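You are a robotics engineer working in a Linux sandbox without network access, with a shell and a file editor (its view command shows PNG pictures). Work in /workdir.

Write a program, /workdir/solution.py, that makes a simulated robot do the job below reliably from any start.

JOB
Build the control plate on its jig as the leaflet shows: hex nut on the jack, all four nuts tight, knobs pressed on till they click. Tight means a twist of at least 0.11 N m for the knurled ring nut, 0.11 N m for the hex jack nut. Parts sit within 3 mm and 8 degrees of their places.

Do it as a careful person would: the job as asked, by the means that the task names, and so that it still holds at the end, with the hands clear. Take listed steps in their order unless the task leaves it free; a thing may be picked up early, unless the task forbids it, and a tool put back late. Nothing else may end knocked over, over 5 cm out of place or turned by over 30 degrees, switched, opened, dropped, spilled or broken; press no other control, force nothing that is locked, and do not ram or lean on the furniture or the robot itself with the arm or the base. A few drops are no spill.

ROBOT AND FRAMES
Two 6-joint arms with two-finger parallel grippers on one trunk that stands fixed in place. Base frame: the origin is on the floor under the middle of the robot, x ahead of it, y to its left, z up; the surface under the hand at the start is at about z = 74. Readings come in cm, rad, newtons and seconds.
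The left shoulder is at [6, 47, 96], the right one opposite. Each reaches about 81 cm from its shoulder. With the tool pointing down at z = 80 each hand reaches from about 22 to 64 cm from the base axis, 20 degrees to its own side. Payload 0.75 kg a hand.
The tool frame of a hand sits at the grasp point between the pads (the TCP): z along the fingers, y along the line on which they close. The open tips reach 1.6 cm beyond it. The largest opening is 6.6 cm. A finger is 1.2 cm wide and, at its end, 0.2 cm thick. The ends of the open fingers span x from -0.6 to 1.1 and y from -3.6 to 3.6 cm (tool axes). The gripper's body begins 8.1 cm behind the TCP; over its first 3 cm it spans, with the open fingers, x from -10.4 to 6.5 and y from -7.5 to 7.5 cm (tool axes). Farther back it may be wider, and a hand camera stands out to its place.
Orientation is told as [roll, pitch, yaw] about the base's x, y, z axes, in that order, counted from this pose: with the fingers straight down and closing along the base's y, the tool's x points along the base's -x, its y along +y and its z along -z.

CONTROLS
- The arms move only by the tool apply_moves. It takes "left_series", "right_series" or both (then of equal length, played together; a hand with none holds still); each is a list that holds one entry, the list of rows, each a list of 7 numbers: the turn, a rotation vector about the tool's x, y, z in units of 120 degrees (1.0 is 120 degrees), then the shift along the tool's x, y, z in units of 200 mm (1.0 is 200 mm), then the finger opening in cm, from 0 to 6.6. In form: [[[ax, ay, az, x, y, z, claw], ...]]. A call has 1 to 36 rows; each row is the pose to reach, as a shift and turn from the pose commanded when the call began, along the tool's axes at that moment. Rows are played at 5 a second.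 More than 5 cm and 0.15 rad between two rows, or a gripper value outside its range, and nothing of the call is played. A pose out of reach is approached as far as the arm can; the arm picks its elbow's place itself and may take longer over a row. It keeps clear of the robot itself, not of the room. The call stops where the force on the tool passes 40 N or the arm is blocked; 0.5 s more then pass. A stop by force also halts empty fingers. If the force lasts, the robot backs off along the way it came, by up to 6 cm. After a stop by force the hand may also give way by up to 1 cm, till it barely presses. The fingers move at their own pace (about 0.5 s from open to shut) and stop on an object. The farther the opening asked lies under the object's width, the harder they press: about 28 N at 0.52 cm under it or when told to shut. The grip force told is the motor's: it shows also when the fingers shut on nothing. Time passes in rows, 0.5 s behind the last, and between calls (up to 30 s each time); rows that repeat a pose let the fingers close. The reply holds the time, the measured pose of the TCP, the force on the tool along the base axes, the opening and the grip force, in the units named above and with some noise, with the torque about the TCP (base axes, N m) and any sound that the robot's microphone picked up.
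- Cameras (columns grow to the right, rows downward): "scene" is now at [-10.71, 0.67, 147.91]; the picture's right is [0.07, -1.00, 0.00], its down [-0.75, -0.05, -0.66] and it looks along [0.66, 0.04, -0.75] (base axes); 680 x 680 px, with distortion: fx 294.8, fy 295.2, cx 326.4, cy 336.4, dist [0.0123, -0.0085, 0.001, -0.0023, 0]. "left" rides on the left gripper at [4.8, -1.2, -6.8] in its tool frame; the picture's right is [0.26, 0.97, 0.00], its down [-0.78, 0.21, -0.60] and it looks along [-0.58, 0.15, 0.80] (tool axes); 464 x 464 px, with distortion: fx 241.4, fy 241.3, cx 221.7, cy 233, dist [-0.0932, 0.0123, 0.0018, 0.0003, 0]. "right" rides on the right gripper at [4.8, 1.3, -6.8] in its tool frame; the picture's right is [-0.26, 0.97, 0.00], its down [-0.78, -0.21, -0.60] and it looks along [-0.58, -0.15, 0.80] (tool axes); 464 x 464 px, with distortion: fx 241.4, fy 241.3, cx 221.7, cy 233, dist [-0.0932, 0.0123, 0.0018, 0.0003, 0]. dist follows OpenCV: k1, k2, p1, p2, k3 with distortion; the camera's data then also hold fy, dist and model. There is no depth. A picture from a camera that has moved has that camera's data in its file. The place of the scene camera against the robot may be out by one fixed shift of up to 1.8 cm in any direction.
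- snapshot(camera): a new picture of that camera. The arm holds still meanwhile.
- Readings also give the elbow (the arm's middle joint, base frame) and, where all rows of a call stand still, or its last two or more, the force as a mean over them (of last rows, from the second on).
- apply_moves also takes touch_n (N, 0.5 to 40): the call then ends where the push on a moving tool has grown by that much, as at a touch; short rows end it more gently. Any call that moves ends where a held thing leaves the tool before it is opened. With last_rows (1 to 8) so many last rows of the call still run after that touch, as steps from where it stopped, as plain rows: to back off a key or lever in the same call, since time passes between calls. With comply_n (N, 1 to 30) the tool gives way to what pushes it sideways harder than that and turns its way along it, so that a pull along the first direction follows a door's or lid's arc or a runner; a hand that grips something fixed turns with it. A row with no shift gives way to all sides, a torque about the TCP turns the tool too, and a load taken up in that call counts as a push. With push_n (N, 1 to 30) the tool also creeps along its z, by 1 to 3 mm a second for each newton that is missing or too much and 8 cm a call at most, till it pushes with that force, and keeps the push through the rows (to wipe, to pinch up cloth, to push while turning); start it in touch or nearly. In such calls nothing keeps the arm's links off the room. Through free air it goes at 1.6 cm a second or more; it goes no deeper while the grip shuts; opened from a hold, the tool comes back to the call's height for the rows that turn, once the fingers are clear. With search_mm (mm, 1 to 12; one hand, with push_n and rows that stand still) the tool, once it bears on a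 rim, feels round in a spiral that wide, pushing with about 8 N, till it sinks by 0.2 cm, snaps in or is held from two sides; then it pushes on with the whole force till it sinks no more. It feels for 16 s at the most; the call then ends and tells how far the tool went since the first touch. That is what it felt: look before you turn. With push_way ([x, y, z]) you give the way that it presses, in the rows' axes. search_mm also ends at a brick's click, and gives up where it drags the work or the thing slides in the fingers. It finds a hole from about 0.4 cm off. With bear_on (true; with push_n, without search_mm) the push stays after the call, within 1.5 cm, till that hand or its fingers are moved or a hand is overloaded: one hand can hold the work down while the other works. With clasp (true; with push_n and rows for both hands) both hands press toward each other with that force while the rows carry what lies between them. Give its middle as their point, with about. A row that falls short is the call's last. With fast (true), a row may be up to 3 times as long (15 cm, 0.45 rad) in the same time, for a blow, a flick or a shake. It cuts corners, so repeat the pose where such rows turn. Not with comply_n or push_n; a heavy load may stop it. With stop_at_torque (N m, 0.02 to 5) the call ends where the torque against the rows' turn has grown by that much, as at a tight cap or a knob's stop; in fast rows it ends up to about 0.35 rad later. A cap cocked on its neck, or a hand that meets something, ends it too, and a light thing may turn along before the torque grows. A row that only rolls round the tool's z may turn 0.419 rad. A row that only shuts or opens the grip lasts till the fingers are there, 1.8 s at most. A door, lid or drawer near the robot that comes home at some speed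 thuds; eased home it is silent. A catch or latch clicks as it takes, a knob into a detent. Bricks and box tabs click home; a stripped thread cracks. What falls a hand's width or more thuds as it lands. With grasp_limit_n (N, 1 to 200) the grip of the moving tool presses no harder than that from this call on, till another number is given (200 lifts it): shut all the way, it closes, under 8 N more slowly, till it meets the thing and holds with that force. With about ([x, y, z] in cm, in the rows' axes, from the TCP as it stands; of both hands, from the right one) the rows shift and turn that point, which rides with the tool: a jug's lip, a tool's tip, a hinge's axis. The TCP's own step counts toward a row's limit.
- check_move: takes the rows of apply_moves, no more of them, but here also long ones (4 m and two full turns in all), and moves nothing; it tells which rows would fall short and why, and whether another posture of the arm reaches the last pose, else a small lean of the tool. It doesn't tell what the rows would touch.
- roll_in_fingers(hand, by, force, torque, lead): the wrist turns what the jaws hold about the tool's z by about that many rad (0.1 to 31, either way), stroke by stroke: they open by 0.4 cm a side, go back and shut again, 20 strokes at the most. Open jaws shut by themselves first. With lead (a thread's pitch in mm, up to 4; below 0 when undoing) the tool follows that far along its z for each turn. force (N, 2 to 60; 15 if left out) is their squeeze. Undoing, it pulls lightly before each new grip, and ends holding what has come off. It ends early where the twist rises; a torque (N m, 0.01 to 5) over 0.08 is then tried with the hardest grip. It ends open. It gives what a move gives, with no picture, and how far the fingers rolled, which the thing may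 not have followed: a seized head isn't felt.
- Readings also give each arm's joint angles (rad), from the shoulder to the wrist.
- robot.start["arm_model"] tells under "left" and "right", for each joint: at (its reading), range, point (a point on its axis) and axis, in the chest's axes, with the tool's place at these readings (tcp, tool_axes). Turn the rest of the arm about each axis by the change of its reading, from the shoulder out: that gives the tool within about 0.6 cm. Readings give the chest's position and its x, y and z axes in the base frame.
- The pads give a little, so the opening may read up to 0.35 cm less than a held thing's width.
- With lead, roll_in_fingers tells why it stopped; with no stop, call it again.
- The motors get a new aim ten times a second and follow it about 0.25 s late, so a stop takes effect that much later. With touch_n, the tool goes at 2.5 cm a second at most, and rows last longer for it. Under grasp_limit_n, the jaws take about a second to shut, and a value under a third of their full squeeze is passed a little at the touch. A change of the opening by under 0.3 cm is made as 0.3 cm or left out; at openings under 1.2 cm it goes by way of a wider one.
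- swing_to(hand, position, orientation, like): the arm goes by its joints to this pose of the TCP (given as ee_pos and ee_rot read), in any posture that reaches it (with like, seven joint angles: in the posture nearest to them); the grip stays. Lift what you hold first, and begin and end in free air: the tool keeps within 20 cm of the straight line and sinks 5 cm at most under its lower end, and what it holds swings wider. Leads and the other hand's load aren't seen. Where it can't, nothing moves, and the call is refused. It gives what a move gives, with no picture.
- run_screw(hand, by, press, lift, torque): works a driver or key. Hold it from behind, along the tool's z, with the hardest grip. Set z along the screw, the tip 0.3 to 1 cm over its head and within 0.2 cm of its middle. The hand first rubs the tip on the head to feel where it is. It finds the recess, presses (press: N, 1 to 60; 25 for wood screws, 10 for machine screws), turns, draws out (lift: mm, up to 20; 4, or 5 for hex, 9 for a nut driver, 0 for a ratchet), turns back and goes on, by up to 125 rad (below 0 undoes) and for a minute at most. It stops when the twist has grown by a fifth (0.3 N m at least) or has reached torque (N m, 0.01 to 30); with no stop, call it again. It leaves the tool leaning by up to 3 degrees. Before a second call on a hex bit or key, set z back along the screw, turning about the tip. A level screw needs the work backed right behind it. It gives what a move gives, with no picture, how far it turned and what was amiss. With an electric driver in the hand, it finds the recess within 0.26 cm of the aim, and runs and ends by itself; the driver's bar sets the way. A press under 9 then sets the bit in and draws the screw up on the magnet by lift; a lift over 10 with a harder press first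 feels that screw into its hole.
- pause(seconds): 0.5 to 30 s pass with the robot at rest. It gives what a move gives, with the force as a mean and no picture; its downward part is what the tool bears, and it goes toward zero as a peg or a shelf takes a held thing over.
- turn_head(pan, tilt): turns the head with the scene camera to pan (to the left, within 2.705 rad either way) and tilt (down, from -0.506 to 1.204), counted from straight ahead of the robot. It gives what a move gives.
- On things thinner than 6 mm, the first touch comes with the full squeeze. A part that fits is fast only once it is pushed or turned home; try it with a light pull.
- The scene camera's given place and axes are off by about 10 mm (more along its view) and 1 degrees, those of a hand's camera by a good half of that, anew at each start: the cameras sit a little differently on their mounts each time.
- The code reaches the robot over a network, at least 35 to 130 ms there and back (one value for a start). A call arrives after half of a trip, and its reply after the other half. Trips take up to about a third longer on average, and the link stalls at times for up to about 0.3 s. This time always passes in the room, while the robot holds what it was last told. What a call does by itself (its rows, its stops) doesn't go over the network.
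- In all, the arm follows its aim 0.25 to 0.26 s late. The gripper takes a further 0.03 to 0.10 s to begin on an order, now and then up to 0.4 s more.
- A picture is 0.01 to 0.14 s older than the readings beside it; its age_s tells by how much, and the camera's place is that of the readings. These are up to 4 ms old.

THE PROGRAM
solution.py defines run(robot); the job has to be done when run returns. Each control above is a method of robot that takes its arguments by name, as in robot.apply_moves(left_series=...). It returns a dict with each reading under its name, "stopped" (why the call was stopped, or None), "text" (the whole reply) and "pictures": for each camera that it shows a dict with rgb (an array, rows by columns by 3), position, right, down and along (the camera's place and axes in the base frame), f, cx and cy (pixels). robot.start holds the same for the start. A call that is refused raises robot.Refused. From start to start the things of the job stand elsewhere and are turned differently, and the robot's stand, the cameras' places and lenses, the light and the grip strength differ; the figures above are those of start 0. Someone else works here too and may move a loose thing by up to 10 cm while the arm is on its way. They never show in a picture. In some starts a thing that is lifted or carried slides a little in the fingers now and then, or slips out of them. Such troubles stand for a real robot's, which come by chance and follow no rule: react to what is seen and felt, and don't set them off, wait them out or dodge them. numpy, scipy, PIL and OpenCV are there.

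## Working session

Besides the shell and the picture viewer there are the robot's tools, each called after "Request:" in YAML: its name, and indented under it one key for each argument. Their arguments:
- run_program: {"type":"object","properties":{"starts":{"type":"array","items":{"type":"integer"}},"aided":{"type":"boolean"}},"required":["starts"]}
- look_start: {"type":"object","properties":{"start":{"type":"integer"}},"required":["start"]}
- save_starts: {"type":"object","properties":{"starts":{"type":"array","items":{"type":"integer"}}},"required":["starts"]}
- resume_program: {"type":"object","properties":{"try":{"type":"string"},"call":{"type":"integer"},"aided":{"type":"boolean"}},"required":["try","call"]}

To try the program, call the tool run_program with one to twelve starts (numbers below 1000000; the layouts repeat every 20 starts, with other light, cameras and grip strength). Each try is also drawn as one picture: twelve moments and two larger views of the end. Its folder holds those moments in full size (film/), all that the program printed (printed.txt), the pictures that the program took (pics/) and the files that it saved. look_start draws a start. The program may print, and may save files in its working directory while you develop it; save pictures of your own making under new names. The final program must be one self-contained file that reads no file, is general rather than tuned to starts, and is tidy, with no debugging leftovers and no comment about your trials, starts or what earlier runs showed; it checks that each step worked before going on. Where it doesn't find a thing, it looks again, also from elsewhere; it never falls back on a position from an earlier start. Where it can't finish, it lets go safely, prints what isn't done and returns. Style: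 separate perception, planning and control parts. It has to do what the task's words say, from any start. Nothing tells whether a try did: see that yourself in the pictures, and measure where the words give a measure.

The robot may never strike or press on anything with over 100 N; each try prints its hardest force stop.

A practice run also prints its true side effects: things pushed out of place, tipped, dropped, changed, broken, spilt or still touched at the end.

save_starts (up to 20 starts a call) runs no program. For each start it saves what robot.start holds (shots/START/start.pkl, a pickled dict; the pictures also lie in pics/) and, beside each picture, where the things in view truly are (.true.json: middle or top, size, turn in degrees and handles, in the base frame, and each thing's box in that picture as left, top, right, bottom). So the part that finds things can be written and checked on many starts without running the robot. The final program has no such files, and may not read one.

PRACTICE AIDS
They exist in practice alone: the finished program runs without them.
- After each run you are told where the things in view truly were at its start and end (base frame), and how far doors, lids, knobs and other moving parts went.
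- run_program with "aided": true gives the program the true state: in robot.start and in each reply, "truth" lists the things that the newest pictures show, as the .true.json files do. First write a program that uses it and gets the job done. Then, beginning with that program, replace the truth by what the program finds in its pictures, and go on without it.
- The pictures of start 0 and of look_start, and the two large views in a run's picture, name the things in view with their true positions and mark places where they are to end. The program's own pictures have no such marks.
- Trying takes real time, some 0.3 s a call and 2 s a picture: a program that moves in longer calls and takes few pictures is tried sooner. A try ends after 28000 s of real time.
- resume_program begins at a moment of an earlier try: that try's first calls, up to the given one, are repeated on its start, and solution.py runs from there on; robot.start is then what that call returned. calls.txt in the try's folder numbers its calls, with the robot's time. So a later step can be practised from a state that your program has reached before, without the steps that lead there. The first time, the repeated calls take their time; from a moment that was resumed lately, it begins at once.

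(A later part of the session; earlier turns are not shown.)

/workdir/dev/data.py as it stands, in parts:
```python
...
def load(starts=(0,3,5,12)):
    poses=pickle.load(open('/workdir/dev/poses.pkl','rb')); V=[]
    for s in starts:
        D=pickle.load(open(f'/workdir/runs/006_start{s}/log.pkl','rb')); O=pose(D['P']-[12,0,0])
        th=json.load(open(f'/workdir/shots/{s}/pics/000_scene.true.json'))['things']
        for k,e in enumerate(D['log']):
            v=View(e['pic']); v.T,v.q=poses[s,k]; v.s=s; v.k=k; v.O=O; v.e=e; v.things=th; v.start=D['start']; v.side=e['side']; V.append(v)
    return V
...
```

```bash
cd /workdir; ls; ls src dev runs; wc -l src/*.py; cat src/1_geometry.py src/2_models.py
```

```text
dev
pics
runs
shots
solution.py
src
start0
v
dev:
G.json
__pycache__
ba.py
ba0.py
base.py
build.sh
cal.pkl
core.py
data.py
e1.py
e2.py
e3.py
e4.py
geo.py
items.pkl
mont.py
poses.pkl
t1.py
t2.py
t3.py
t4.py
t5.py
t6.py
t7.py
t8.py
vis.py

runs:
002_start1
003_start0
004_start0
005_start0
006_start0
006_start12
006_start3
006_start5
007_start0
007_start12
007_start3
007_start5

src:
1_geometry.py
2_models.py
3_view.py
5_arm.py
6_see.py
  176 src/1_geometry.py
  105 src/2_models.py
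  157 src/3_view.py
  238 src/5_arm.py
   55 src/6_see.py
  731 total
import cv2
import numpy as np
from scipy.spatial import ConvexHull
from scipy.spatial.transform import Rotation

X_AXIS, Y_AXIS, UP = np.eye(3)
deg = np.radians
norm = np.linalg.norm


class Trouble(Exception):
    """A step did not work."""


# ============================================================ geometry

def turn(vector):
    return cv2.Rodrigues(np.asarray(vector, float).reshape(3, 1))[0]


def turn_vector(R):
    return Rotation.from_matrix(R).as_rotvec()


def pose(position=(0, 0, 0), R=None):
    T = np.eye(4)
    T[:3, 3] = position
    if R is not None:
        T[:3, :3] = R
    return T


def upright(position, yaw=0.0):
    return pose(position, turn(UP * yaw))


def inverse(T):
    return pose(-T[:3, :3].T @ T[:3, 3], T[:3, :3].T)


def carry(T, points):
    return np.asarray(points, float) @ T[:3, :3].T + T[:3, 3]


def twist(step, pivot):
    """The motion that turns by step[3:] about pivot and shifts by step[:3]."""
    R = turn(step[3:])
    return pose(pivot - R @ pivot + step[:3], R)


def untwist(T, pivot):
    return np.r_[carry(T, pivot) - pivot, turn_vector(T[:3, :3])]


def shifted(T, shift):
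    return pose(shift) @ T


def unit(v):
    return v / (norm(v, axis=-1, keepdims=True) + 1e-12)


def wrap(angle, period=2 * np.pi):
    return (angle + period / 2) % period - period / 2


def yaw_of(T):
    return np.arctan2(T[1, 0] - T[0, 1], T[0, 0] + T[1, 1])


def tilt_of(T):
    return np.arccos(np.clip(T[2, 2], -1, 1))


def circle(radius, x=0.0, y=0.0, sides=24):
    a = np.arange(sides) * 2 * np.pi / sides
    if sides > 6:
        radius *= 1 + (np.pi / sides) ** 2 / 3
    return np.c_[x + radius * np.cos(a), y + radius * np.sin(a)]


def rectangle(x0, x1, y0, y1):
    return np.array([[x0, y0], [x1, y0], [x1, y1], [x0, y1]], float)


def level(outline, z):
    return np.c_[outline, np.full(len(outline), z)]


class Solid:
    """A convex body, with sample points along its edges and along rims drawn on its faces."""

    def __init__(self, corners, tone=None, step=0.25, rims=()):
        self.corners, self.tone = np.asarray(corners, float), tone
        hull = ConvexHull(self.corners)
        faces = hull.equations
        self.planes = faces[np.unique(faces.round(6), axis=0, return_index=True)[1]]
        self.middle = self.corners.mean(0)
        self.radius = norm(self.corners - self.middle, axis=1).max()
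        edges = []
        for i, (simplex, neighbours) in enumerate(zip(hull.simplices, hull.neighbors)):
            for k, j in enumerate(neighbours):
                if i < j and faces[i, :3] @ faces[j, :3] < 0.99999:
                    edges.append((*self.corners[np.delete(simplex, k)], faces[i, :3], faces[j, :3]))
        for rim, normal in rims:
            edges += [(a, b, normal, normal) for a, b in zip(rim, np.roll(rim, 1, 0))]
        points, spans, normals = [], [], []
        for a, b, n1, n2 in edges:
            count = max(1, int(norm(b - a) / step + 0.8))
            points += [a + (b - a) * (k + 0.5) / count for k in range(count)]
            spans += [(b - a) / count] * count
            normals += [(n1, n2)] * count
        self.points, self.spans, self.normals = map(np.array, (points, spans, normals))
        bend = (self.normals[:, 0] * self.normals[:, 1]).sum(1)
        self.sharp = (bend < 0.7) | (bend > 0.99999)

    def shows(self, eye):
        """Which edge samples are outline or crease as seen from eye."""
        front = np.einsum("nkj,nj->nk", self.normals, eye - self.points) > 0
        return (front[:, 0] != front[:, 1]) | (front[:, 0] & self.sharp)

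    def entry(self, eye, points, margin=0.0):
        """The share of the way from eye to each point at which it enters the solid, else inf."""
        way = points - eye
        t = np.clip(way @ (self.middle - eye) / (way * way).sum(1), 0, 1)
        near = norm(eye + t[:, None] * way - self.middle, axis=1) < self.radius + 2 * margin + 0.02
        share = np.full(len(points), np.inf)
        if near.any():
            rate = way[near] @ self.planes[:, :3].T
            t = -(self.planes[:, :3] @ eye + self.planes[:, 3] - margin) / np.where(rate == 0, 1e-12, rate)
            first, last = np.where(rate < 0, t, 0).max(1), np.where(rate >= 0, t, 1).min(1)
            share[near] = np.where(first < np.minimum(last, 1), first, np.inf)
        return share

    def distance(self, points):
        return (points @ self.planes[:, :3].T + self.planes[:, 3]).max(1)


def prism(outline, z0, z1, tone=None, holes=(), step=0.25, through=False):
    rims = [(level(h, z1), UP) for h in holes] + [(level(h, z0), -UP) for h in holes if through]
    return Solid(np.vstack([level(outline, z0), level(outline, z1)]), tone, step, rims)


def lathe(profile, tone, step=0.15):
    return Solid(np.vstack([level(circle(r), z) for r, z in profile]), tone, step)


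class Shape:
    """A rigid body made of convex solids."""

    def __init__(self, solids):
        self.solids = solids
        self.points = np.vstack([s.points for s in solids])
        self.spans = np.vstack([s.spans for s in solids])
        self.corners = np.vstack([s.corners for s in solids])
        self.middle = (self.corners.min(0) + self.corners.max(0)) / 2
        self.radius = norm(self.corners - self.middle, axis=1).max()

    def entries(self, eye, points, margin=0.0):
        return np.array([s.entry(eye, points, margin) for s in self.solids])

    def hides(self, eye, points, margin=0.0):
        way = unit(points - eye)
        near = norm(np.cross(way, self.middle - eye), axis=1) < self.radius + 2 * margin + 0.02
        hidden = np.zeros(len(points), bool)
        if near.any():
            hidden[near] = np.isfinite(self.entries(eye, points[near], margin)).any(0)
        return hidden

    def shows(self, eye):
        index = np.flatnonzero(np.concatenate([s.shows(eye) for s in self.solids]))
        return index[~self.hides(eye, self.points[index], -0.004)]

    def distance(self, points):
        return np.min([s.distance(points) for s in self.solids], axis=0)


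# ============================================================ the station and its parts
# The work frame has its origin on the bench under the middle of the jig, x away from the robot.

POST_Y = (6.3, 2.1, -2.1, -6.3)             # three pots and the jack
BLOCK_TOP, LOW_BLOCK_TOP, BOARD_TOP = 2.48, 1.64, 0.5
POT_FLOOR, JACK_FLOOR = 1.7, 0.8
PLATE_SEAT = 3.0
PLATE_STAND = np.array([12.0, 0.0, 1.7])
PEG_X = (-2.6, 1.8, 6.2, 10.6)
WASHER_PEG_Y, NUT_PEG_Y, PEG_TOP = -15.9, -21.5, 1.6
BOARD = (-5.97, 13.97, -23.97, -13.03)


def jig_solids():
    screws = [circle(0.32, x, y, 12) for x in (-2.2, 2.2) for y in (-10.41, 10.41)]
    pockets = [circle(1.24, 0, y, 32) for y in POST_Y[:3]]
    socket = rectangle(-0.86, 0.86, POST_Y[3] - 1.01, POST_Y[3] + 1.01)
    pins = [prism(circle(0.12, -1.77, y + side, 8), BLOCK_TOP, 2.97, "brass")
            for y in POST_Y[:3] for side in (-1.05, 1.05)]
    return [prism(rectangle(-3.39, 3.39, -11.48, 11.48), 0, 0.77, "walnut", screws, 0.4),
            prism(rectangle(-2.59, 2.59, -4.2, 8.6), 0.77, BLOCK_TOP - 0.02, "walnut", pockets, 0.4),
            prism(rectangle(-1.97, 1.97, -8.58, -4.2), 0.77, LOW_BLOCK_TOP - 0.02, "walnut", [socket], 0.3),
            *pins]


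def board_solids():
    screws = [circle(0.32, x, y, 12) for x in (-5.3, 13.3) for y in (-23.29, -13.7)]
    solids = [prism(rectangle(*BOARD), 0, BOARD_TOP - 0.02, "wood", screws, 0.5)]
    for x in PEG_X:
        for y in (WASHER_PEG_Y, NUT_PEG_Y):
            solids += [prism(circle(0.58, x, y, 12), BOARD_TOP, PEG_TOP - 0.04, "wood", step=0.4),
                       prism(circle(0.27, x, y, 8), PEG_TOP - 0.04, 1.92, "wood", step=0.4)]
    return solids


def pot_solids():
    lugs = [prism(rectangle(-2.49, -1.96, y - 0.145, y + 0.145), 0.9, 0.97, "brass", step=0.15)
            for y in (-0.52, 0, 0.52)]
    return [prism(circle(1.2, sides=32), 0, 1.08, "steel"),
            prism(circle(0.82), 1.08, 1.28, "steel"),
            lathe([(0.447, 1.28), (0.447, 1.9), (0.3, 2.08)], "steel"),
            prism(circle(0.275, sides=16), 2.08, 3.18, "brass", step=0.15),
            prism(rectangle(-1.96, -0.8, -0.79, 0.79), 0.9, 1.03, "orange", step=0.15), *lugs]


def jack_solids():
    return [prism(rectangle(-0.78, 0.78, -0.93, 0.93), 0, 2.09, "black", step=0.15),
            prism(circle(0.795), 2.09, 2.2, "steel"),
            lathe([(0.445, 2.2), (0.445, 2.85), (0.34, 3.05)], "steel"),
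            prism(circle(0.275, sides=16), 3.0, 3.1, "black")]


def plate_solids():
    a = np.linspace(0, np.pi, 17)
    end = np.c_[1.8 * np.cos(a), 7.6 + 1.8 * np.sin(a)]
    holes = [circle(0.48, 0, y, 16) for y in POST_Y] + [circle(0.18, 0, y, 10) for y in (-8.51, 8.51)]
    return [prism(np.vstack([end, -end]), 0, 0.2, "steel", holes, 0.4, through=True)]


def ring_solids(outline, hole, height, tone):
    return [prism(outline, 0, height, tone, [circle(hole, sides=20)], 0.15, through=True)]


class Kind:
    """A sort of part: its shape, where the finger tips take it and how it may be turned."""

    def __init__(self, name, solids, grip_height, grip_width, period=None, flips=False):
        self.name, self.shape = name, Shape(solids)
        self.grip_height, self.grip_width = grip_height, grip_width
        self.period = period            # turn after which it looks the same; None if round
        self.flips = flips              # the same either way up
        self.height = self.shape.corners[:, 2].max()


STATION = Shape(jig_solids() + board_solids())
STAND = Shape([prism(rectangle(10.4, 13.6, -8.55, 8.55), 0, 0.2, "wood", step=0.5),
               prism(rectangle(11.2, 12.8, -7.6, 7.6), 0.2, 1.7, "wood", step=0.5)])
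POT = Kind("pot", pot_solids(), 1.55, 0.89, 2 * np.pi)
JACK = Kind("jack", jack_solids(), 2.47, 0.89, np.pi)
PLATE = Kind("plate", plate_solids(), -0.2, 3.6, np.pi, flips=True)
WASHER = Kind("washer", ring_solids(circle(0.89, sides=32), 0.48, 0.15, "brass"), 0.0, 1.8, flips=True)
RING_NUT = Kind("ring nut", ring_solids(circle(0.83, sides=32), 0.45, 0.4, "black"), 0.12, 1.7, flips=True)
HEX_NUT = Kind("hex nut", ring_solids(circle(0.866, sides=6), 0.46, 0.4, "steel"), 0.12, 1.5, np.pi / 3, True)
KNOB = Kind("knob", [lathe([(0.98, 0), (0.98, 1.4)], "cream"),
                     lathe([(0.93, 1.4), (0.75, 1.63), (0.35, 1.78)], "cream")], 0.7, 2.0)

# The hand, in its tool frame.
TIP_Z, TIP_X0, TIP_X1 = 1.55, -0.1, 0.87
TIP = np.array([(TIP_X0 + TIP_X1) / 2, 0, TIP_Z])
FINGER_END = np.array([(TIP_X1, 0, TIP_Z), (TIP_X0, 0, TIP_Z), (TIP_X1, 0.21, TIP_Z), (TIP_X0, 0.21, TIP_Z),
                       (1.68, 0.39, -2.5), (-1.56, 0.39, -2.5), (1.68, 1.99, -2.5), (-1.56, 1.2, -2.5)])
FINGER_ROOT = np.vstack([FINGER_END[4:], [(3.4, 0.7, -5.5), (3.4, 3.2, -5.5), (-2.6, 0.7, -5.5), (-2.6, 2.6, -5.5),
                                          (2.0, 0.8, -8.1), (2.0, 3.2, -8.1), (-2.6, 0.8, -8.1), (-2.6, 3.2, -8.1)]])
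HAND_BODY = Shape([prism(rectangle(-2.8, 3.0, -7.5, 7.5), -13, -8.1, step=1.5),
                   prism(rectangle(3.0, 6.5, -2.8, 2.8), -11, -6.6, step=1.5),
                   prism(rectangle(-10.4, -2.8, -2.6, 2.6), -13, -8.1, step=1.5)])
FINGER = Shape([Solid(FINGER_END, "black", 0.12), Solid(FINGER_ROOT, "black", 1.0)])
OTHER_FINGER = Shape([Solid(s.corners * [1, -1, 1], "black", step) for s, step in zip(FINGER.solids, (0.12, 1.0))])


def fingers_at(tool, opening):
    """Both fingers as (shape, pose)."""
    return [(FINGER, tool @ pose((0, opening / 2, 0))), (OTHER_FINGER, tool @ pose((0, -opening / 2, 0)))]
```

```bash
cd /workdir; cat src/3_view.py src/6_see.py
```

```text
# ============================================================ perception: fitting shapes to a picture

class View:
    """One picture with its camera."""

    def __init__(self, picture):
        self.rgb = picture["rgb"]
        self.focal = np.array([picture["f"], picture.get("fy", picture["f"])])
        self.centre = np.array([picture["cx"], picture["cy"]])
        self.lens = np.array(picture.get("dist", np.zeros(5)), float)
        axes = np.c_[picture["right"], picture["down"], picture["along"]]
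        self.told = pose(picture["position"], Rotation.from_matrix(axes).as_matrix())
        self.T = self.told.copy()
        self.size = np.array(self.rgb.shape[1::-1])
        self.screens = []               # (shape, pose) of what may stand in front of anything
        self.soft = cv2.GaussianBlur(self.rgb.astype(np.float32), (0, 0), 0.7)
        self.image = self.soft @ np.float32([[0.33, 1, 0], [0.34, -1, 0.8], [0.33, 0, -0.8]])
        light = self.image[..., 0]
        self.light = cv2.GaussianBlur(light, (0, 0), 2) + 0.25 * np.percentile(light, 70)
        self.slopes = [cv2.Sobel(self.image, -1, *d) / 8 / self.light[..., None] for d in ((1, 0), (0, 1))]

    @property
    def eye(self):
        return self.T[:3, 3]

    def pixels(self, points):
        local = (points - self.eye) @ self.T[:3, :3]
        p = local[..., :2] / np.maximum(local[..., 2:], 0.1)
        r2 = np.minimum((p * p).sum(-1, keepdims=True), 6)
        k1, k2, p1, p2, k3 = self.lens
        bent = p * (1 + r2 * (k1 + r2 * (k2 + r2 * k3)))
        bent += 2 * p[..., :1] * p[..., 1:] * [p1, p2] + (r2 + 2 * p * p) * [p2, p1]
        return bent * self.focal + self.centre

    def rays(self, pixels):
        seen = (np.asarray(pixels, float) - self.centre) / self.focal
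        p = cv2.undistortPointsIter(seen.reshape(-1, 1, 2), np.eye(3), self.lens, None, None, (3, 30, 1e-7))[:, 0]
        return unit(np.c_[p, np.ones(len(p))] @ self.T[:3, :3].T)

    def ground(self, pixels, z):
        rays = self.rays(pixels)
        return self.eye + rays * (z - self.eye[2]) / np.minimum(rays[:, 2:], -1e-3)

    def read(self, image, pixels):
        grid = pixels.reshape(len(pixels), -1, 2).astype(np.float32)
        values = cv2.remap(image, grid, None, cv2.INTER_LINEAR, borderMode=cv2.BORDER_REPLICATE)
        return values.reshape(pixels.shape[:-1] + image.shape[2:])

    def sees(self, points, others=(), margin=0.06):
        """Which points lie in the picture with nothing in front of them."""
        pixels = self.pixels(points)
        free = ((pixels > 4) & (pixels < self.size - 5)).all(1)
        for group, slack in ((self.screens, margin), (others, -0.004)):
            for shape, T in group:
                if free.any():
                    back = inverse(T)
                    free[free] = ~shape.hides(carry(back, self.eye), carry(back, points[free]), slack)
        return free

    def visible(self, shape, T, others=()):
        index = shape.shows(carry(inverse(T), self.eye))
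        return index[self.sees(carry(T, shape.points[index]), others)]

    def trace(self, shape, T, index):
        """Place, pixel, normal in the picture and weight of the given edge samples."""
        points = carry(T, shape.points[index])
        pixels = self.pixels(points)
        run = (self.pixels(points + 0.1 * shape.spans[index] @ T[:3, :3].T) - pixels) * 10
        return points, pixels, unit(run[:, ::-1] * [-1, 1]), np.minimum(norm(run, axis=1) / 2.5, 1)

    def crispness(self, pixels, normals):
        """How clearly an edge runs across the normals at these pixels, from -1 to 1."""
        gx, gy = (self.read(slope, pixels) for slope in self.slopes)
        nx, ny = normals[..., :1], normals[..., 1:]
        across, along = norm(gx * nx + gy * ny, axis=-1), norm(gy * nx - gx * ny, axis=-1)
        return (across - along) / (across + along + 0.05)

    def nearest_edges(self, pixels, normals, reach):
        """Offset along each normal to the most likely edge, and the trust in it from 0 to 1."""
        span = max(2, np.ceil(2 * reach)) + 1
        t = np.arange(-span, span + 0.01, 0.5)
        line = pixels[:, None] + t[:, None] * normals[:, None]
        side = (normals[:, ::-1] * [-1, 1])[:, None]
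        profile = sum(self.read(self.image, line + k * side) for k in (-1, 0, 1)) / 3
        slope = norm(profile[:, 2:] - profile[:, :-2], axis=2)
        before, here, after = slope[:, :-2], slope[:, 1:-1], slope[:, 2:]
        peak = (here > before) & (here >= after)
        offset = t[2:-2] + peak * 0.25 * (before - after) / np.minimum(before - 2 * here + after, -1e-6)
        contrast = (here / self.read(self.light, pixels)[:, None]) ** 2
        trust = peak * contrast / (contrast + 0.04 ** 2) * np.exp(-0.5 * (offset / reach) ** 2)
        best = np.arange(len(pixels)), trust.argmax(1)
        return offset[best], trust[best]

    def leverage(self, points, normals, pivot):
        """Pixels moved along the normals for each unit of a twist about pivot."""
        here = self.pixels(points)
        rate = np.stack([((self.pixels(points + 1e-3 * e) - here) * normals).sum(1) for e in np.eye(3)], 1) * 1e3
        return np.c_[rate, np.cross(points - pivot, rate)]


class Fit:
    """A fitted pose T, the share of its outline found, how much outline that is, and what it tells."""

    def __init__(self, T, score=0.0, amount=0.0, information=np.zeros((6, 6))):
        self.T, self.score, self.amount, self.information = T, score, amount, information


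FINE = (2, 1.5, 1, 0.8, 0.8)
WIDE = (5, 4, 3, 3) + FINE


def fit_shape(view, shape, expected, spread, pivot, others=(), reaches=FINE, start=None, keep=None):
    """Fit the edges of a shape; spread is the covariance of a twist of its expected pose about pivot."""
    T = expected if start is None else start
    prior = np.linalg.inv(spread)
    step = untwist(T @ inverse(expected), pivot)
    for k, reach in enumerate(reaches):
        if k % 3 == 0:
            index = view.visible(shape, T, others)
            index = index if keep is None else index[keep[index]]
            if len(index) < 6:
                return Fit(T)
        points, pixels, normals, weight = view.trace(shape, T, index)
        offset, trust = view.nearest_edges(pixels, normals, reach)
        J = view.leverage(points, normals, pivot + step[:3])
        weighted = J.T * trust * weight / (0.5 + reach / 2) ** 2
        information = weighted @ J
        step = step + np.linalg.solve(information + prior, weighted @ offset - prior @ step)
        T = twist(step, pivot) @ expected
    return Fit(T, trust @ weight / weight.sum(), weight.sum(), information)


def best_shift(view, pixels, normals, weight, radius, step=1.5):
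    """The shift in the picture that lays a traced outline best on edges, and how well."""
    thinned = np.diff(np.floor(np.r_[0, np.cumsum(weight)] * min(1, 250 / weight.sum()))) > 0
    if thinned.sum() < 5:
        return np.zeros(2), 0.0
    grid = np.arange(-np.ceil(radius / step), np.ceil(radius / step) + 1) * step
    shifts = np.stack(np.meshgrid(grid, grid), -1).reshape(-1, 2)
    scores = view.crispness(pixels[thinned, None] + shifts, normals[thinned, None]).mean(0)
    return shifts[scores.argmax()], scores.max()


def swing_onto(view, shape, T, radius, rolls=(0,), others=()):
    """Swing a shape about the eye until its outline lies on edges."""
    index = view.visible(shape, T, others)
    if len(index) < 6:
        return T
    middle = carry(T, shape.points[index].mean(0))
    sight = unit(middle - view.eye)
    rolled = [twist(np.r_[0, 0, 0, sight * roll], view.eye) @ T for roll in rolls]
    tries = [best_shift(view, *view.trace(shape, R, index)[1:], radius) for R in rolled]
    best = int(np.argmax([score for _, score in tries]))
    ray = view.rays(view.pixels(middle) + tries[best][0])[0]
    return twist(np.r_[0, 0, 0, np.cross(sight, ray)], view.eye) @ rolled[best]


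def sight_fingers(arm, view):
    """Refine the camera's mount from the outline of the fingers."""
    cal = arm.cal
    ends = Shape([Solid(carry(T, shape.solids[0].corners), step=0.12)
                  for shape, T in fingers_at(np.eye(4), view.opening)])
    view.T, view.screens = cal.mount.copy(), []
    front = np.vstack([np.einsum("nkj,nj->nk", s.normals, view.eye - s.points) > 0 for s in ends.solids])
    keep = (front[:, 0] != front[:, 1]) & (ends.points[:, 2] > -1.8)
    spread = cal.spread[12:, 12:] + cal.SIGHTING
    starts = [np.eye(4)]
    if spread[:3, :3].trace() > 0.2 ** 2:
        sight, index = unit(TIP - view.eye), np.flatnonzero(keep)
        starts = []
        for depth in (-0.9, -0.45, 0, 0.45, 0.9):
            T = pose(sight * depth)
            shift, _ = best_shift(view, *view.trace(ends, T, index)[1:], 40)
            tip = carry(T, TIP)
            starts.append(shifted(T, view.eye + view.rays(view.pixels(tip) + shift)[0] * norm(tip - view.eye) - tip))
    fit = max((fit_shape(view, ends, np.eye(4), spread, view.eye, reaches=WIDE, start=T, keep=keep) for T in starts),
              key=lambda f: f.score)
    if fit.score > 0.6:
        cal.learn_mount(inverse(fit.T) @ view.T, fit.information / 4)
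    arm.locate(view)
    return fit.score


def sight_station(arm, view, others=()):
    """Refine the calibration from the jig and the peg board; tells whether they were seen."""
    cal = arm.cal
    index = view.visible(STATION, np.eye(4), others)
    if len(index) < 60:
        return 0
    pivot = STATION.points[index].mean(0)
    doubt = cal.doubt(view.q, pivot)
    points, _, normals, _ = view.trace(STATION, np.eye(4), index)
    J = view.leverage(points, normals, pivot)
    blur = np.sqrt(np.percentile(((J @ doubt) * J).sum(1), 80))
    start = None
    if blur > 1.5:
        sight = unit(pivot - view.eye)
        roll = 2.5 * np.sqrt(sight @ doubt[3:, 3:] @ sight)
        rolls = np.linspace(-roll, roll, 2 * int(roll / 0.03) + 1) if roll > 0.03 else (0,)
        start = swing_onto(view, STATION, np.eye(4), min(3 * blur, 50), rolls, others)
    reaches = (6, 5, 4) + WIDE if blur > 3 else WIDE if blur > 0.7 else FINE
    fit = fit_shape(view, STATION, np.eye(4), doubt * 2, pivot, others, reaches, start)
    if fit.score > 0.55 and fit.amount > 40:
        # Undo the pull of the prior, so that the filter does not count it twice.
        step = untwist(fit.T, pivot)
        information = fit.information / 4
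        step += np.linalg.solve(fit.information + 1e-3 * np.eye(6), np.linalg.solve(doubt * 2, step))
        cal.learn_camera(view.q, inverse(twist(step, pivot)) @ view.T, information, pivot)
        arm.locate(view)
    print('   station', arm.side, round(blur,1), round(fit.score,2), int(fit.amount), untwist(fit.T,pivot).round(3))
    return fit.score
```

```bash
cd /workdir; cat src/5_arm.py; cat dev/build.sh; cat dev/t8.py
```

```text
# ============================================================ control: one arm

FLANGE = np.array([[0, 0, 1.0], [0, 1, 0], [-1, 0, 0]])
FINGERS_DOWN = np.diag([-1.0, 1, -1])
JOINT_AXES = (UP, Y_AXIS, Y_AXIS, X_AXIS, Y_AXIS, X_AXIS)
FULL_OPEN = 6.6


class Linkage:
    """The arm's kinematics. Joints: waist, shoulder, elbow bend, forearm roll, wrist pitch, wrist roll."""

    def __init__(self, model, chest):
        points = np.array(model["point"], float)
        self.shoulder = points[1] + chest
        self.upper, self.fore = norm(points[3] - points[1]), norm(points[5] - points[3])
        self.hand = norm(model["tcp"] - points[5])
        rise = np.arcsin((points[3, 2] - points[1, 2]) / self.upper)
        if (points[3] - points[1])[:2] @ (points[5] - points[1])[:2] < 0:
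            rise = np.pi - rise
        self.lowest = model["range"][1][1] - model["at"][1] - rise
        self.roll_limit = model["range"][6][1]

    def chain(self, q):
        """Tool pose, and the axis and a point of each joint."""
        R, at, axes, points = np.eye(3), self.shoulder, [], []
        for axis, angle, length in zip(JOINT_AXES, q, (0, self.upper, self.fore, 0, 0, self.hand)):
            axes.append(R @ axis)
            points.append(at)
            R = R @ turn(axis * angle)
            at = at + R[:, 0] * length
        return pose(at, R @ FLANGE), np.array(axes), np.array(points)

    def tool(self, q):
        return self.chain(q)[0]

    def joints(self, T):
        """Joint angles for a tool pose; beyond reach the elbow is straight."""
        wrist = T[:3, 3] - self.hand * T[:3, 2] - self.shoulder
        waist = np.arctan2(wrist[1], wrist[0])
        cosine = (wrist @ wrist - self.upper ** 2 - self.fore ** 2) / (2 * self.upper * self.fore)
        bend = np.arccos(np.clip(cosine, -1, 1))
        shoulder = (-np.arctan2(wrist[2], norm(wrist[:2]))
                    - np.arctan2(self.fore * np.sin(bend), self.upper + self.fore * np.cos(bend)))
        M = (turn(UP * waist) @ turn(Y_AXIS * (shoulder + bend))).T @ T[:3, :3] @ FLANGE.T
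        return np.array([waist, shoulder, bend, np.arctan2(M[1, 0], -M[2, 0]),
                         np.arccos(np.clip(M[0, 0], -1, 1)), np.arctan2(M[0, 1], M[0, 2])])

    def slack(self, q):
        """The smallest angle left to a limit or a singular posture."""
        return min(self.lowest - 0.04 - q[1], (q[2] - 0.36) / 2, 2.7 - q[2], 1.5 - abs(q[3]),
                   q[4] - 0.3, 2.1 - q[4], self.roll_limit - 0.12 - abs(q[5]))


class Calibration:
    """Kalman filter for where the arm truly is: its base, its joints' zeros and its camera's mount."""

    SIGHTING = np.diag(np.square([0.02] * 3 + [0.0008] * 3))

    def __init__(self, linkage, base, mount):
        self.linkage, self.base, self.mount = linkage, base, mount.copy()
        self.zeros = np.zeros(6)
        self.spread = np.diag(np.square([2.0, 2.0, 0.7, 0.006, 0.006, 0.05]
                                        + [0.02, 0.012, 0.012, 0.045, 0.04, 0.055] + [0.45] * 3 + [0.008] * 3))

    def tool(self, q):
        return self.base @ self.linkage.tool(q + self.zeros)

    def joints(self, T):
        return self.linkage.joints(inverse(self.base) @ T) - self.zeros

    def rates(self, q, pivot):
        """The twist of the camera about pivot for each unit of each unknown."""
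        tool, axes, points = self.linkage.chain(q + self.zeros)
        axes, points, camera = axes @ self.base[:3, :3].T, carry(self.base, points), self.base @ tool @ self.mount
        frame = (self.base @ tool)[:3, :3].T

        def spins(directions, through):
            return np.c_[np.cross(directions, pivot - through), directions]

        def slides(directions):
            return np.c_[directions, np.zeros((3, 3))]

        return np.vstack([slides(np.eye(3)), spins(np.eye(3), np.zeros(3)), spins(axes, points),
                          slides(frame), spins(frame, camera[:3, 3])]).T

    def doubt(self, q, pivot):
        J = self.rates(q, pivot)
        return J @ self.spread @ J.T + self.SIGHTING

    def absorb(self, J, error, noise):
        gain = self.spread @ J.T @ np.linalg.inv(J @ self.spread @ J.T + noise)
        step = gain @ error
        self.spread = self.spread - gain @ J @ self.spread
        self.spread = (self.spread + self.spread.T) / 2
        self.base = twist(step[:6], np.zeros(3)) @ self.base
        self.zeros = self.zeros + step[6:12]
        self.mount = twist(step[12:], self.mount[:3, 3]) @ self.mount

    def learn_camera(self, q, camera, information, pivot):
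        """Take in a measured camera pose."""
        self.spread[:3, :3] += np.eye(3) * 0.012 ** 2
        noise = np.linalg.inv(information + 1e-3 * np.eye(6)) + self.SIGHTING
        error = untwist(camera @ inverse(self.tool(q) @ self.mount), pivot)
        self.absorb(self.rates(q, pivot), error, noise)

    def learn_mount(self, mount, information):
        """Take in a measured pose of the camera in the tool frame."""
        noise = np.linalg.inv(information + 1e-3 * np.eye(6)) + self.SIGHTING / 2
        self.absorb(np.eye(18)[12:], untwist(mount @ inverse(self.mount), self.mount[:3, 3]), noise)


class Arm:
    """Moves one arm in the work frame, making up for the friction of its joints."""

    def __init__(self, robot, side):
        self.robot, self.side = robot, side
        self.linkage = Linkage(robot.start["arm_model"][side], np.array(robot.start["chest position"]))
        self.take(robot.start)
        self.told_mount = inverse(self.linkage.tool(self.q)) @ View(robot.start["pictures"][side]).told
        self.cal = Calibration(self.linkage, np.eye(4), self.told_mount)
        self.order = self.q.copy()      # the joint angles last commanded
        self.claw, self.squeeze = FULL_OPEN, 200
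        # How far each joint stays off its order after it has moved up (row 0) or down (row 1).
        self.lag = np.array([[-4, -9, -12, -3, -5, -5], [4, 30, 11, 5, 7, 5]]) * 1e-3

    def take(self, reply):
        R = Rotation.from_euler("xyz", reply[self.side + "_ee_rot"]).as_matrix() @ FINGERS_DOWN
        self.q = self.linkage.joints(pose(reply[self.side + "_ee_pos"], R))
        self.opening = reply[self.side + "_width"]
        self.force = np.array(reply[self.side + "_force"])
        self.moment = np.array(reply[self.side + "_moment"])
        self.reply = reply

    @property
    def tool(self):
        return self.cal.tool(self.q)

    def reaches(self, T):
        return self.linkage.slack(self.cal.joints(T)) > 0

    def snapshot(self):
        view = View(self.robot.snapshot(camera=self.side)["pictures"][self.side])
        self.q = view.q = self.linkage.joints(view.told @ inverse(self.told_mount))
        view.opening = self.opening
        self.locate(view)
        return view

    def locate(self, view):
        """Set a view's camera and fingers from the calibration."""
        view.tool = self.cal.tool(view.q)
        view.T = view.tool @ self.cal.mount
        view.screens = fingers_at(view.tool, view.opening)

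    def play(self, orders, claw=None, **options):
        """Command a list of joint angles, one for each row."""
        self.claw = self.claw if claw is None else float(np.clip(claw, 0, FULL_OPEN))
        poses, last = [], self.order
        for order in orders:
            step = untwist(inverse(self.linkage.tool(last)) @ self.linkage.tool(order), np.zeros(3))
            parts = int(max(norm(step[:3]) / 4.2, norm(step[3:]) / 0.135)) + 1
            poses += [last + (order - last) * (k + 1) / parts for k in range(parts)]
            last = order
        while poses:
            back, rows = inverse(self.linkage.tool(self.order)), []
            for order in poses[:36]:
                step = untwist(back @ self.linkage.tool(order), np.zeros(3))
                if rows and norm(step[3:]) > 2.6:
                    break
                rows.append([*map(float, step[3:] / deg(120)), *map(float, step[:3] / 20), self.claw])
            reply = self.robot.apply_moves(**{self.side + "_series": [rows]}, **options)
            self.order, poses = poses[len(rows) - 1], poses[len(rows):]
            self.take(reply)
            if reply["stopped"]:
                self.order = self.q.copy()
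                return reply["stopped"]
        return None

    def path(self, goals, pace):
        """Joint angles along straight lines of the tool through the goals."""
        route, q = [], self.q
        for goal in goals:
            start, end = self.cal.tool(q), self.cal.joints(goal)
            if self.linkage.slack(end) < -0.05:
                raise Trouble("out of reach")
            count = int(max(norm(goal[:3, 3] - start[:3, 3]) / pace, abs(end[5] - q[5]) / 0.125,
                            norm(goal[:3, 2] - start[:3, 2]) / 0.08)) + 1
            for share in np.arange(1, count + 1) / count:
                axis = unit(start[:3, 2] + share * (goal[:3, 2] - start[:3, 2]))
                side = unit(np.cross(axis, X_AXIS))
                joints = self.cal.joints(pose(start[:3, 3] + share * (goal[:3, 3] - start[:3, 3]),
                                              np.c_[np.cross(side, axis), side, axis]))
                joints[5] = q[5] + share * (end[5] - q[5])
                route.append(joints)
            q = end
        return route

    def follow(self, route, claw=None, free=True, hold=1, **options):
        """Run through joint angles, ordering each joint ahead by its lag."""
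        start, at, order = self.q, self.q.copy(), self.order.copy()
        heading, orders = np.zeros(6), []
        for q in route:
            moves = abs(q - at) > 4e-4
            heading = np.where(moves, np.sign(q - at), heading)
            order = np.where(moves, q - np.where(heading > 0, *self.lag), order)
            at = np.where(moves, q, at)
            orders.append(order)
        stopped = self.play(orders + orders[-1:] * hold, claw, **options)
        if free and not stopped:
            for j in np.flatnonzero(heading):
                row, gone = int(heading[j] < 0), (self.q[j] - start[j]) * heading[j]
                lag = self.q[j] - self.order[j]
                if abs(gone) > 2e-3 or (self.lag[row, j] - lag) * heading[j] > 0:
                    self.lag[row, j] += np.clip(0.8 * (lag - self.lag[row, j]), -0.008, 0.008)
        return stopped

    def move(self, *goals, claw=None, pace=2.5):
        """Go through tool poses in free air."""
        if self.follow(self.path(goals, pace), claw):
            raise Trouble("the arm was stopped")

    def settle(self, goal, point=TIP, sideways=0.025, height=0.06, tries=7):
        """Correct until a point of the tool is where the goal puts it."""
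        for _ in range(tries):
            miss = carry(goal, point) - carry(self.tool, point)
            angle = norm(turn_vector(goal[:3, :3] @ self.tool[:3, :3].T))
            if norm(miss[:2]) < sideways and abs(miss[2]) < height and angle < 0.012:
                return True
            self.move(goal, pace=0.6)
        return False

    def grip(self, opening, squeeze=None):
        """Move the fingers alone."""
        options = {}
        if squeeze is not None and squeeze != self.squeeze:
            self.squeeze = options["grasp_limit_n"] = squeeze
        self.play([self.order], opening, **options)

#!/bin/bash
cd /workdir; cat src/[0-9]*.py > dev/core.py
import sys,pickle,time; sys.path.insert(0,'/workdir/dev')
from core import *
np.set_printoptions(precision=3,suppress=True,linewidth=200)
CAL=pickle.load(open('dev/cal.pkl','rb'))
for s in (0,5):
    D=pickle.load(open(f'runs/006_start{s}/log.pkl','rb')); F=pickle.load(open(f'runs/007_start{s}/log.pkl','rb'))['log']
    class R: start=D['start']
    for side in('left','right'):
        A=Arm(R,side); A.cal.base=pose(-(D['P']-[12,0,0])+[.5,-.5,0])
        def mk(e):
            v=View(e['pic']); v.q=A.linkage.joints(v.told@inverse(A.told_mount)); v.opening=e['r'][side+'_width']; A.locate(v); return v
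        for e in [e for e in F if e['side']==side][:4]:
            t=time.time(); print('fingers',round(sight_fingers(A,mk(e)),2),A.cal.mount[:3,3],CAL[s,side][1][:3,3],round(time.time()-t,2))
        for e in [e for e in D['log'] if e['side']==side][:14]:
            t=time.time(); sight_station(A,mk(e))
        print(np.degrees(A.cal.zeros),A.cal.mount[:3,3],time.time()-t)
```

View /workdir/start0/pics/000_scene.png

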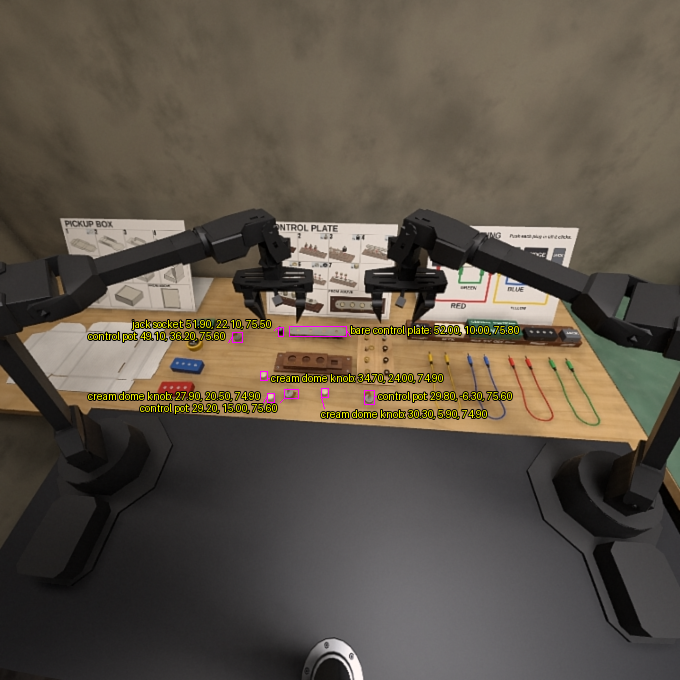

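```bash
cd /workdir; cat dev/mont.py; cat dev/e4.py; ls runs/006_start0 runs/006_start0/pics | head -30; python3 -c "
import json
for s in (11,15,5):
    d=json.load(open(f'shots/{s}/pics/000_scene.true.json')) if False else None
"; ls shots/11 shots/11/pics
```

```text
import sys, cv2, numpy as np
def mont(ims, cols):
    h=max(i.shape[0] for i in ims); w=max(i.shape[1] for i in ims)
    rows=(len(ims)+cols-1)//cols
    o=np.zeros((rows*h,cols*w,3),np.uint8)
    for k,i in enumerate(ims):
        o[k//cols*h:k//cols*h+i.shape[0],k%cols*w:k%cols*w+i.shape[1]]=i
    return o
if __name__=='__main__':
    out=sys.argv[1]; cols=int(sys.argv[2]); sc=float(sys.argv[3])
    ims=[]
    for f in sys.argv[4:]:
        i=cv2.imread(f); i=cv2.resize(i,None,fx=sc,fy=sc,interpolation=cv2.INTER_CUBIC if sc>1 else cv2.INTER_AREA)
        cv2.putText(i,f.split('/')[-1][:-4],(4,14),0,0.5,(0,255,255),1)
        ims.append(i)
    cv2.imwrite(out,mont(ims,cols))
import sys; sys.path.insert(0,'/workdir/dev')
from base import *
import base
def run(robot):
    base.print=lambda *a:None
    arms={s:Arm(robot,s) for s in ('left','right')}
    park={'left':[28,32,102],'right':[28,-32,102]}
    for s in arms: arms[s].go(park[s],down())
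    log=[]
    for s,A in arms.items():
        A.go([34,4 if s=='left' else -4,84],down(0,25))
        for w in (6.6,5,3.5,2.2,1.2,0):
            A.go(A.cp,claw=w,hold=4); r=robot.snapshot(camera=s); log.append(dict(side=s,pic=r['pictures'][s],r=A.r,kind='own'))
        A.go(park[s],down(),claw=6.6)
    L,A=arms['left'],arms['right']
    if robot.start['left_ee_pos'][1]>14:
        A.go([33,-12,88],down(90,-45))
        for yaw in (-90,-45,0,45,90):
            L.go([33,3,86],Rot.from_euler('x',-25,degrees=True).as_matrix()@down(yaw),claw=2.2,hold=3)
            r=robot.snapshot(camera='right'); log.append(dict(side='right',pic=r['pictures']['right'],r=L.r,kind='other'))
    pickle.dump(dict(log=log,start=robot.start),open('log.pkl','wb'))
runs/006_start0:
calls.txt
film
film.png
log.pkl
pics
printed.txt
solution.py

runs/006_start0/pics:
000_left.json
000_left.png
000_right.json
000_right.png
000_scene.json
000_scene.png
005_left.json
005_left.png
007_left.json
007_left.png
009_left.json
009_left.png
013_left.json
013_left.png
015_left.json
015_left.png
018_left.json
018_left.png
020_left.json
020_left.png
shots/11:
pics
start.pkl

shots/11/pics:
000_left.json
000_left.png
000_left.true.json
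000_right.json
000_right.png
000_right.true.json
000_scene.json
000_scene.png
000_scene.true.json
```

```bash
cd /workdir; ls runs/006_start0/pics/*.png | sed -n '1,70p' | xargs -n1 basename | tr '\n' ' '; python3 dev/mont.py v/m.png 3 1 $(ls runs/006_start0/pics/*.png | sed -n '5p;12p;20p;36p;44p;55p'); python3 - <<E
import json
for s in (11,15,5):
    d=json.load(open(f'/workdir/shots/{s}/pics/000_scene.true.json'))
    d=d if isinstance(d,list) else d.get('things',d)
    print(s,[(t['name'][:9],t['centre'],t['yaw']) for t in d])
E
```

```text
000_left.png 000_right.png 000_scene.png 005_left.png 007_left.png 009_left.png 013_left.png 015_left.png 018_left.png 020_left.png 024_left.png 027_left.png 030_left.png 032_left.png 034_left.png 037_left.png 040_left.png 044_left.png 048_left.png 050_left.png 054_left.png 057_left.png 061_left.png 064_left.png 067_left.png 070_left.png 073_left.png 076_left.png 079_left.png 081_left.png 084_left.png 087_left.png 090_left.png 095_right.png 097_right.png 100_right.png 103_right.png 107_right.png 109_right.png 111_right.png 115_right.png 117_right.png 121_right.png 123_right.png 125_right.png 129_right.png 131_right.png 133_right.png 136_right.png 138_right.png 141_right.png 145_right.png 148_right.png 150_right.png 153_right.png 155_right.png 158_right.png 162_right.png 165_right.png 167_right.png 171_right.png 173_right.png 176_right.png 11 [('control p', [31.0, 9.4, 75.6], 172.0), ('control p', [32.2, -7.0, 75.6], -114.0), ('control p', [26.3, -8.2, 75.6], -40.0), ('jack sock', [55.7, -23.7, 75.5], -148.0), ('bare cont', [52.0, -10.0, 75.8], -90.0), ('brass was', [37.4, -25.9, 75.7], 90.0), ('brass was', [41.8, -25.9, 75.7], 90.0), ('brass was', [46.2, -25.9, 75.7], 90.0), ('brass was', [50.2, -27.3, 74.6], 81.0), ('knurled r',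 [37.4, -31.5, 75.8], 90.0), ('knurled r', [41.8, -31.5, 75.8], 90.0), ('knurled r', [46.2, -31.5, 75.8], 90.0), ('hex jack ', [50.6, -31.5, 75.8], 90.0), ('cream dom', [49.9, 12.4, 74.9], -112.0), ('cream dom', [25.2, 11.2, 74.9], 136.0), ('cream dom', [28.0, 15.8, 74.9], -97.0)]
15 [('control p', [32.2, 4.2, 75.6], -60.0), ('control p', [28.6, -13.4, 75.6], -144.0), ('control p', [34.3, -6.5, 75.6], 109.0), ('jack sock', [34.2, 20.1, 75.5], 22.0), ('bare cont', [52.0, -10.0, 75.8], -90.0), ('brass was', [37.4, -25.9, 75.7], 90.0), ('brass was', [41.8, -25.9, 75.7], 90.0), ('brass was', [46.2, -25.9, 75.7], 90.0), ('brass was', [50.6, -25.9, 75.7], 90.0), ('knurled r', [37.4, -31.5, 75.8], 90.0), ('knurled r', [41.8, -31.5, 75.8], 90.0), ('knurled r', [46.2, -31.5, 75.8], 90.0), ('hex jack ', [50.6, -31.5, 75.8], 90.0), ('cream dom', [31.4, -0.3, 74.9], -91.0), ('cream dom', [39.6, 9.7, 74.9], -68.0), ('cream dom', [25.0, 5.8, 74.9], -26.0)]
5 [('control p', [43.0, 10.6, 75.6], -76.0), ('control p', [45.6, -11.7, 75.6], 96.0), ('control p', [48.0, 3.9, 75.6], -167.0), ('jack sock', [46.8, -16.7, 75.5], 35.0), ('bare cont', [52.0, -10.0, 75.8], -90.0), ('brass was', [37.4, -25.9, 75.7], 90.0), ('brass was', [41.8, -25.9, 75.7], 90.0), ('brass was', [46.2, -25.9, 75.7], 90.0), ('brass was', [50.6, -25.9, 75.7], 90.0), ('knurled r', [37.4, -31.5, 75.8], 90.0), ('knurled r', [41.8, -31.5, 75.8], 90.0), ('knurled r', [46.2, -31.5, 75.8], 90.0), ('hex jack ', [50.6, -31.5, 75.8], 90.0), ('cream dom', [44.4, 18.9, 74.9], 32.0), ('cream dom', [32.0, -7.0, 74.9], 24.0), ('cream dom', [47.2, -5.8, 74.9], -28.0)]
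```

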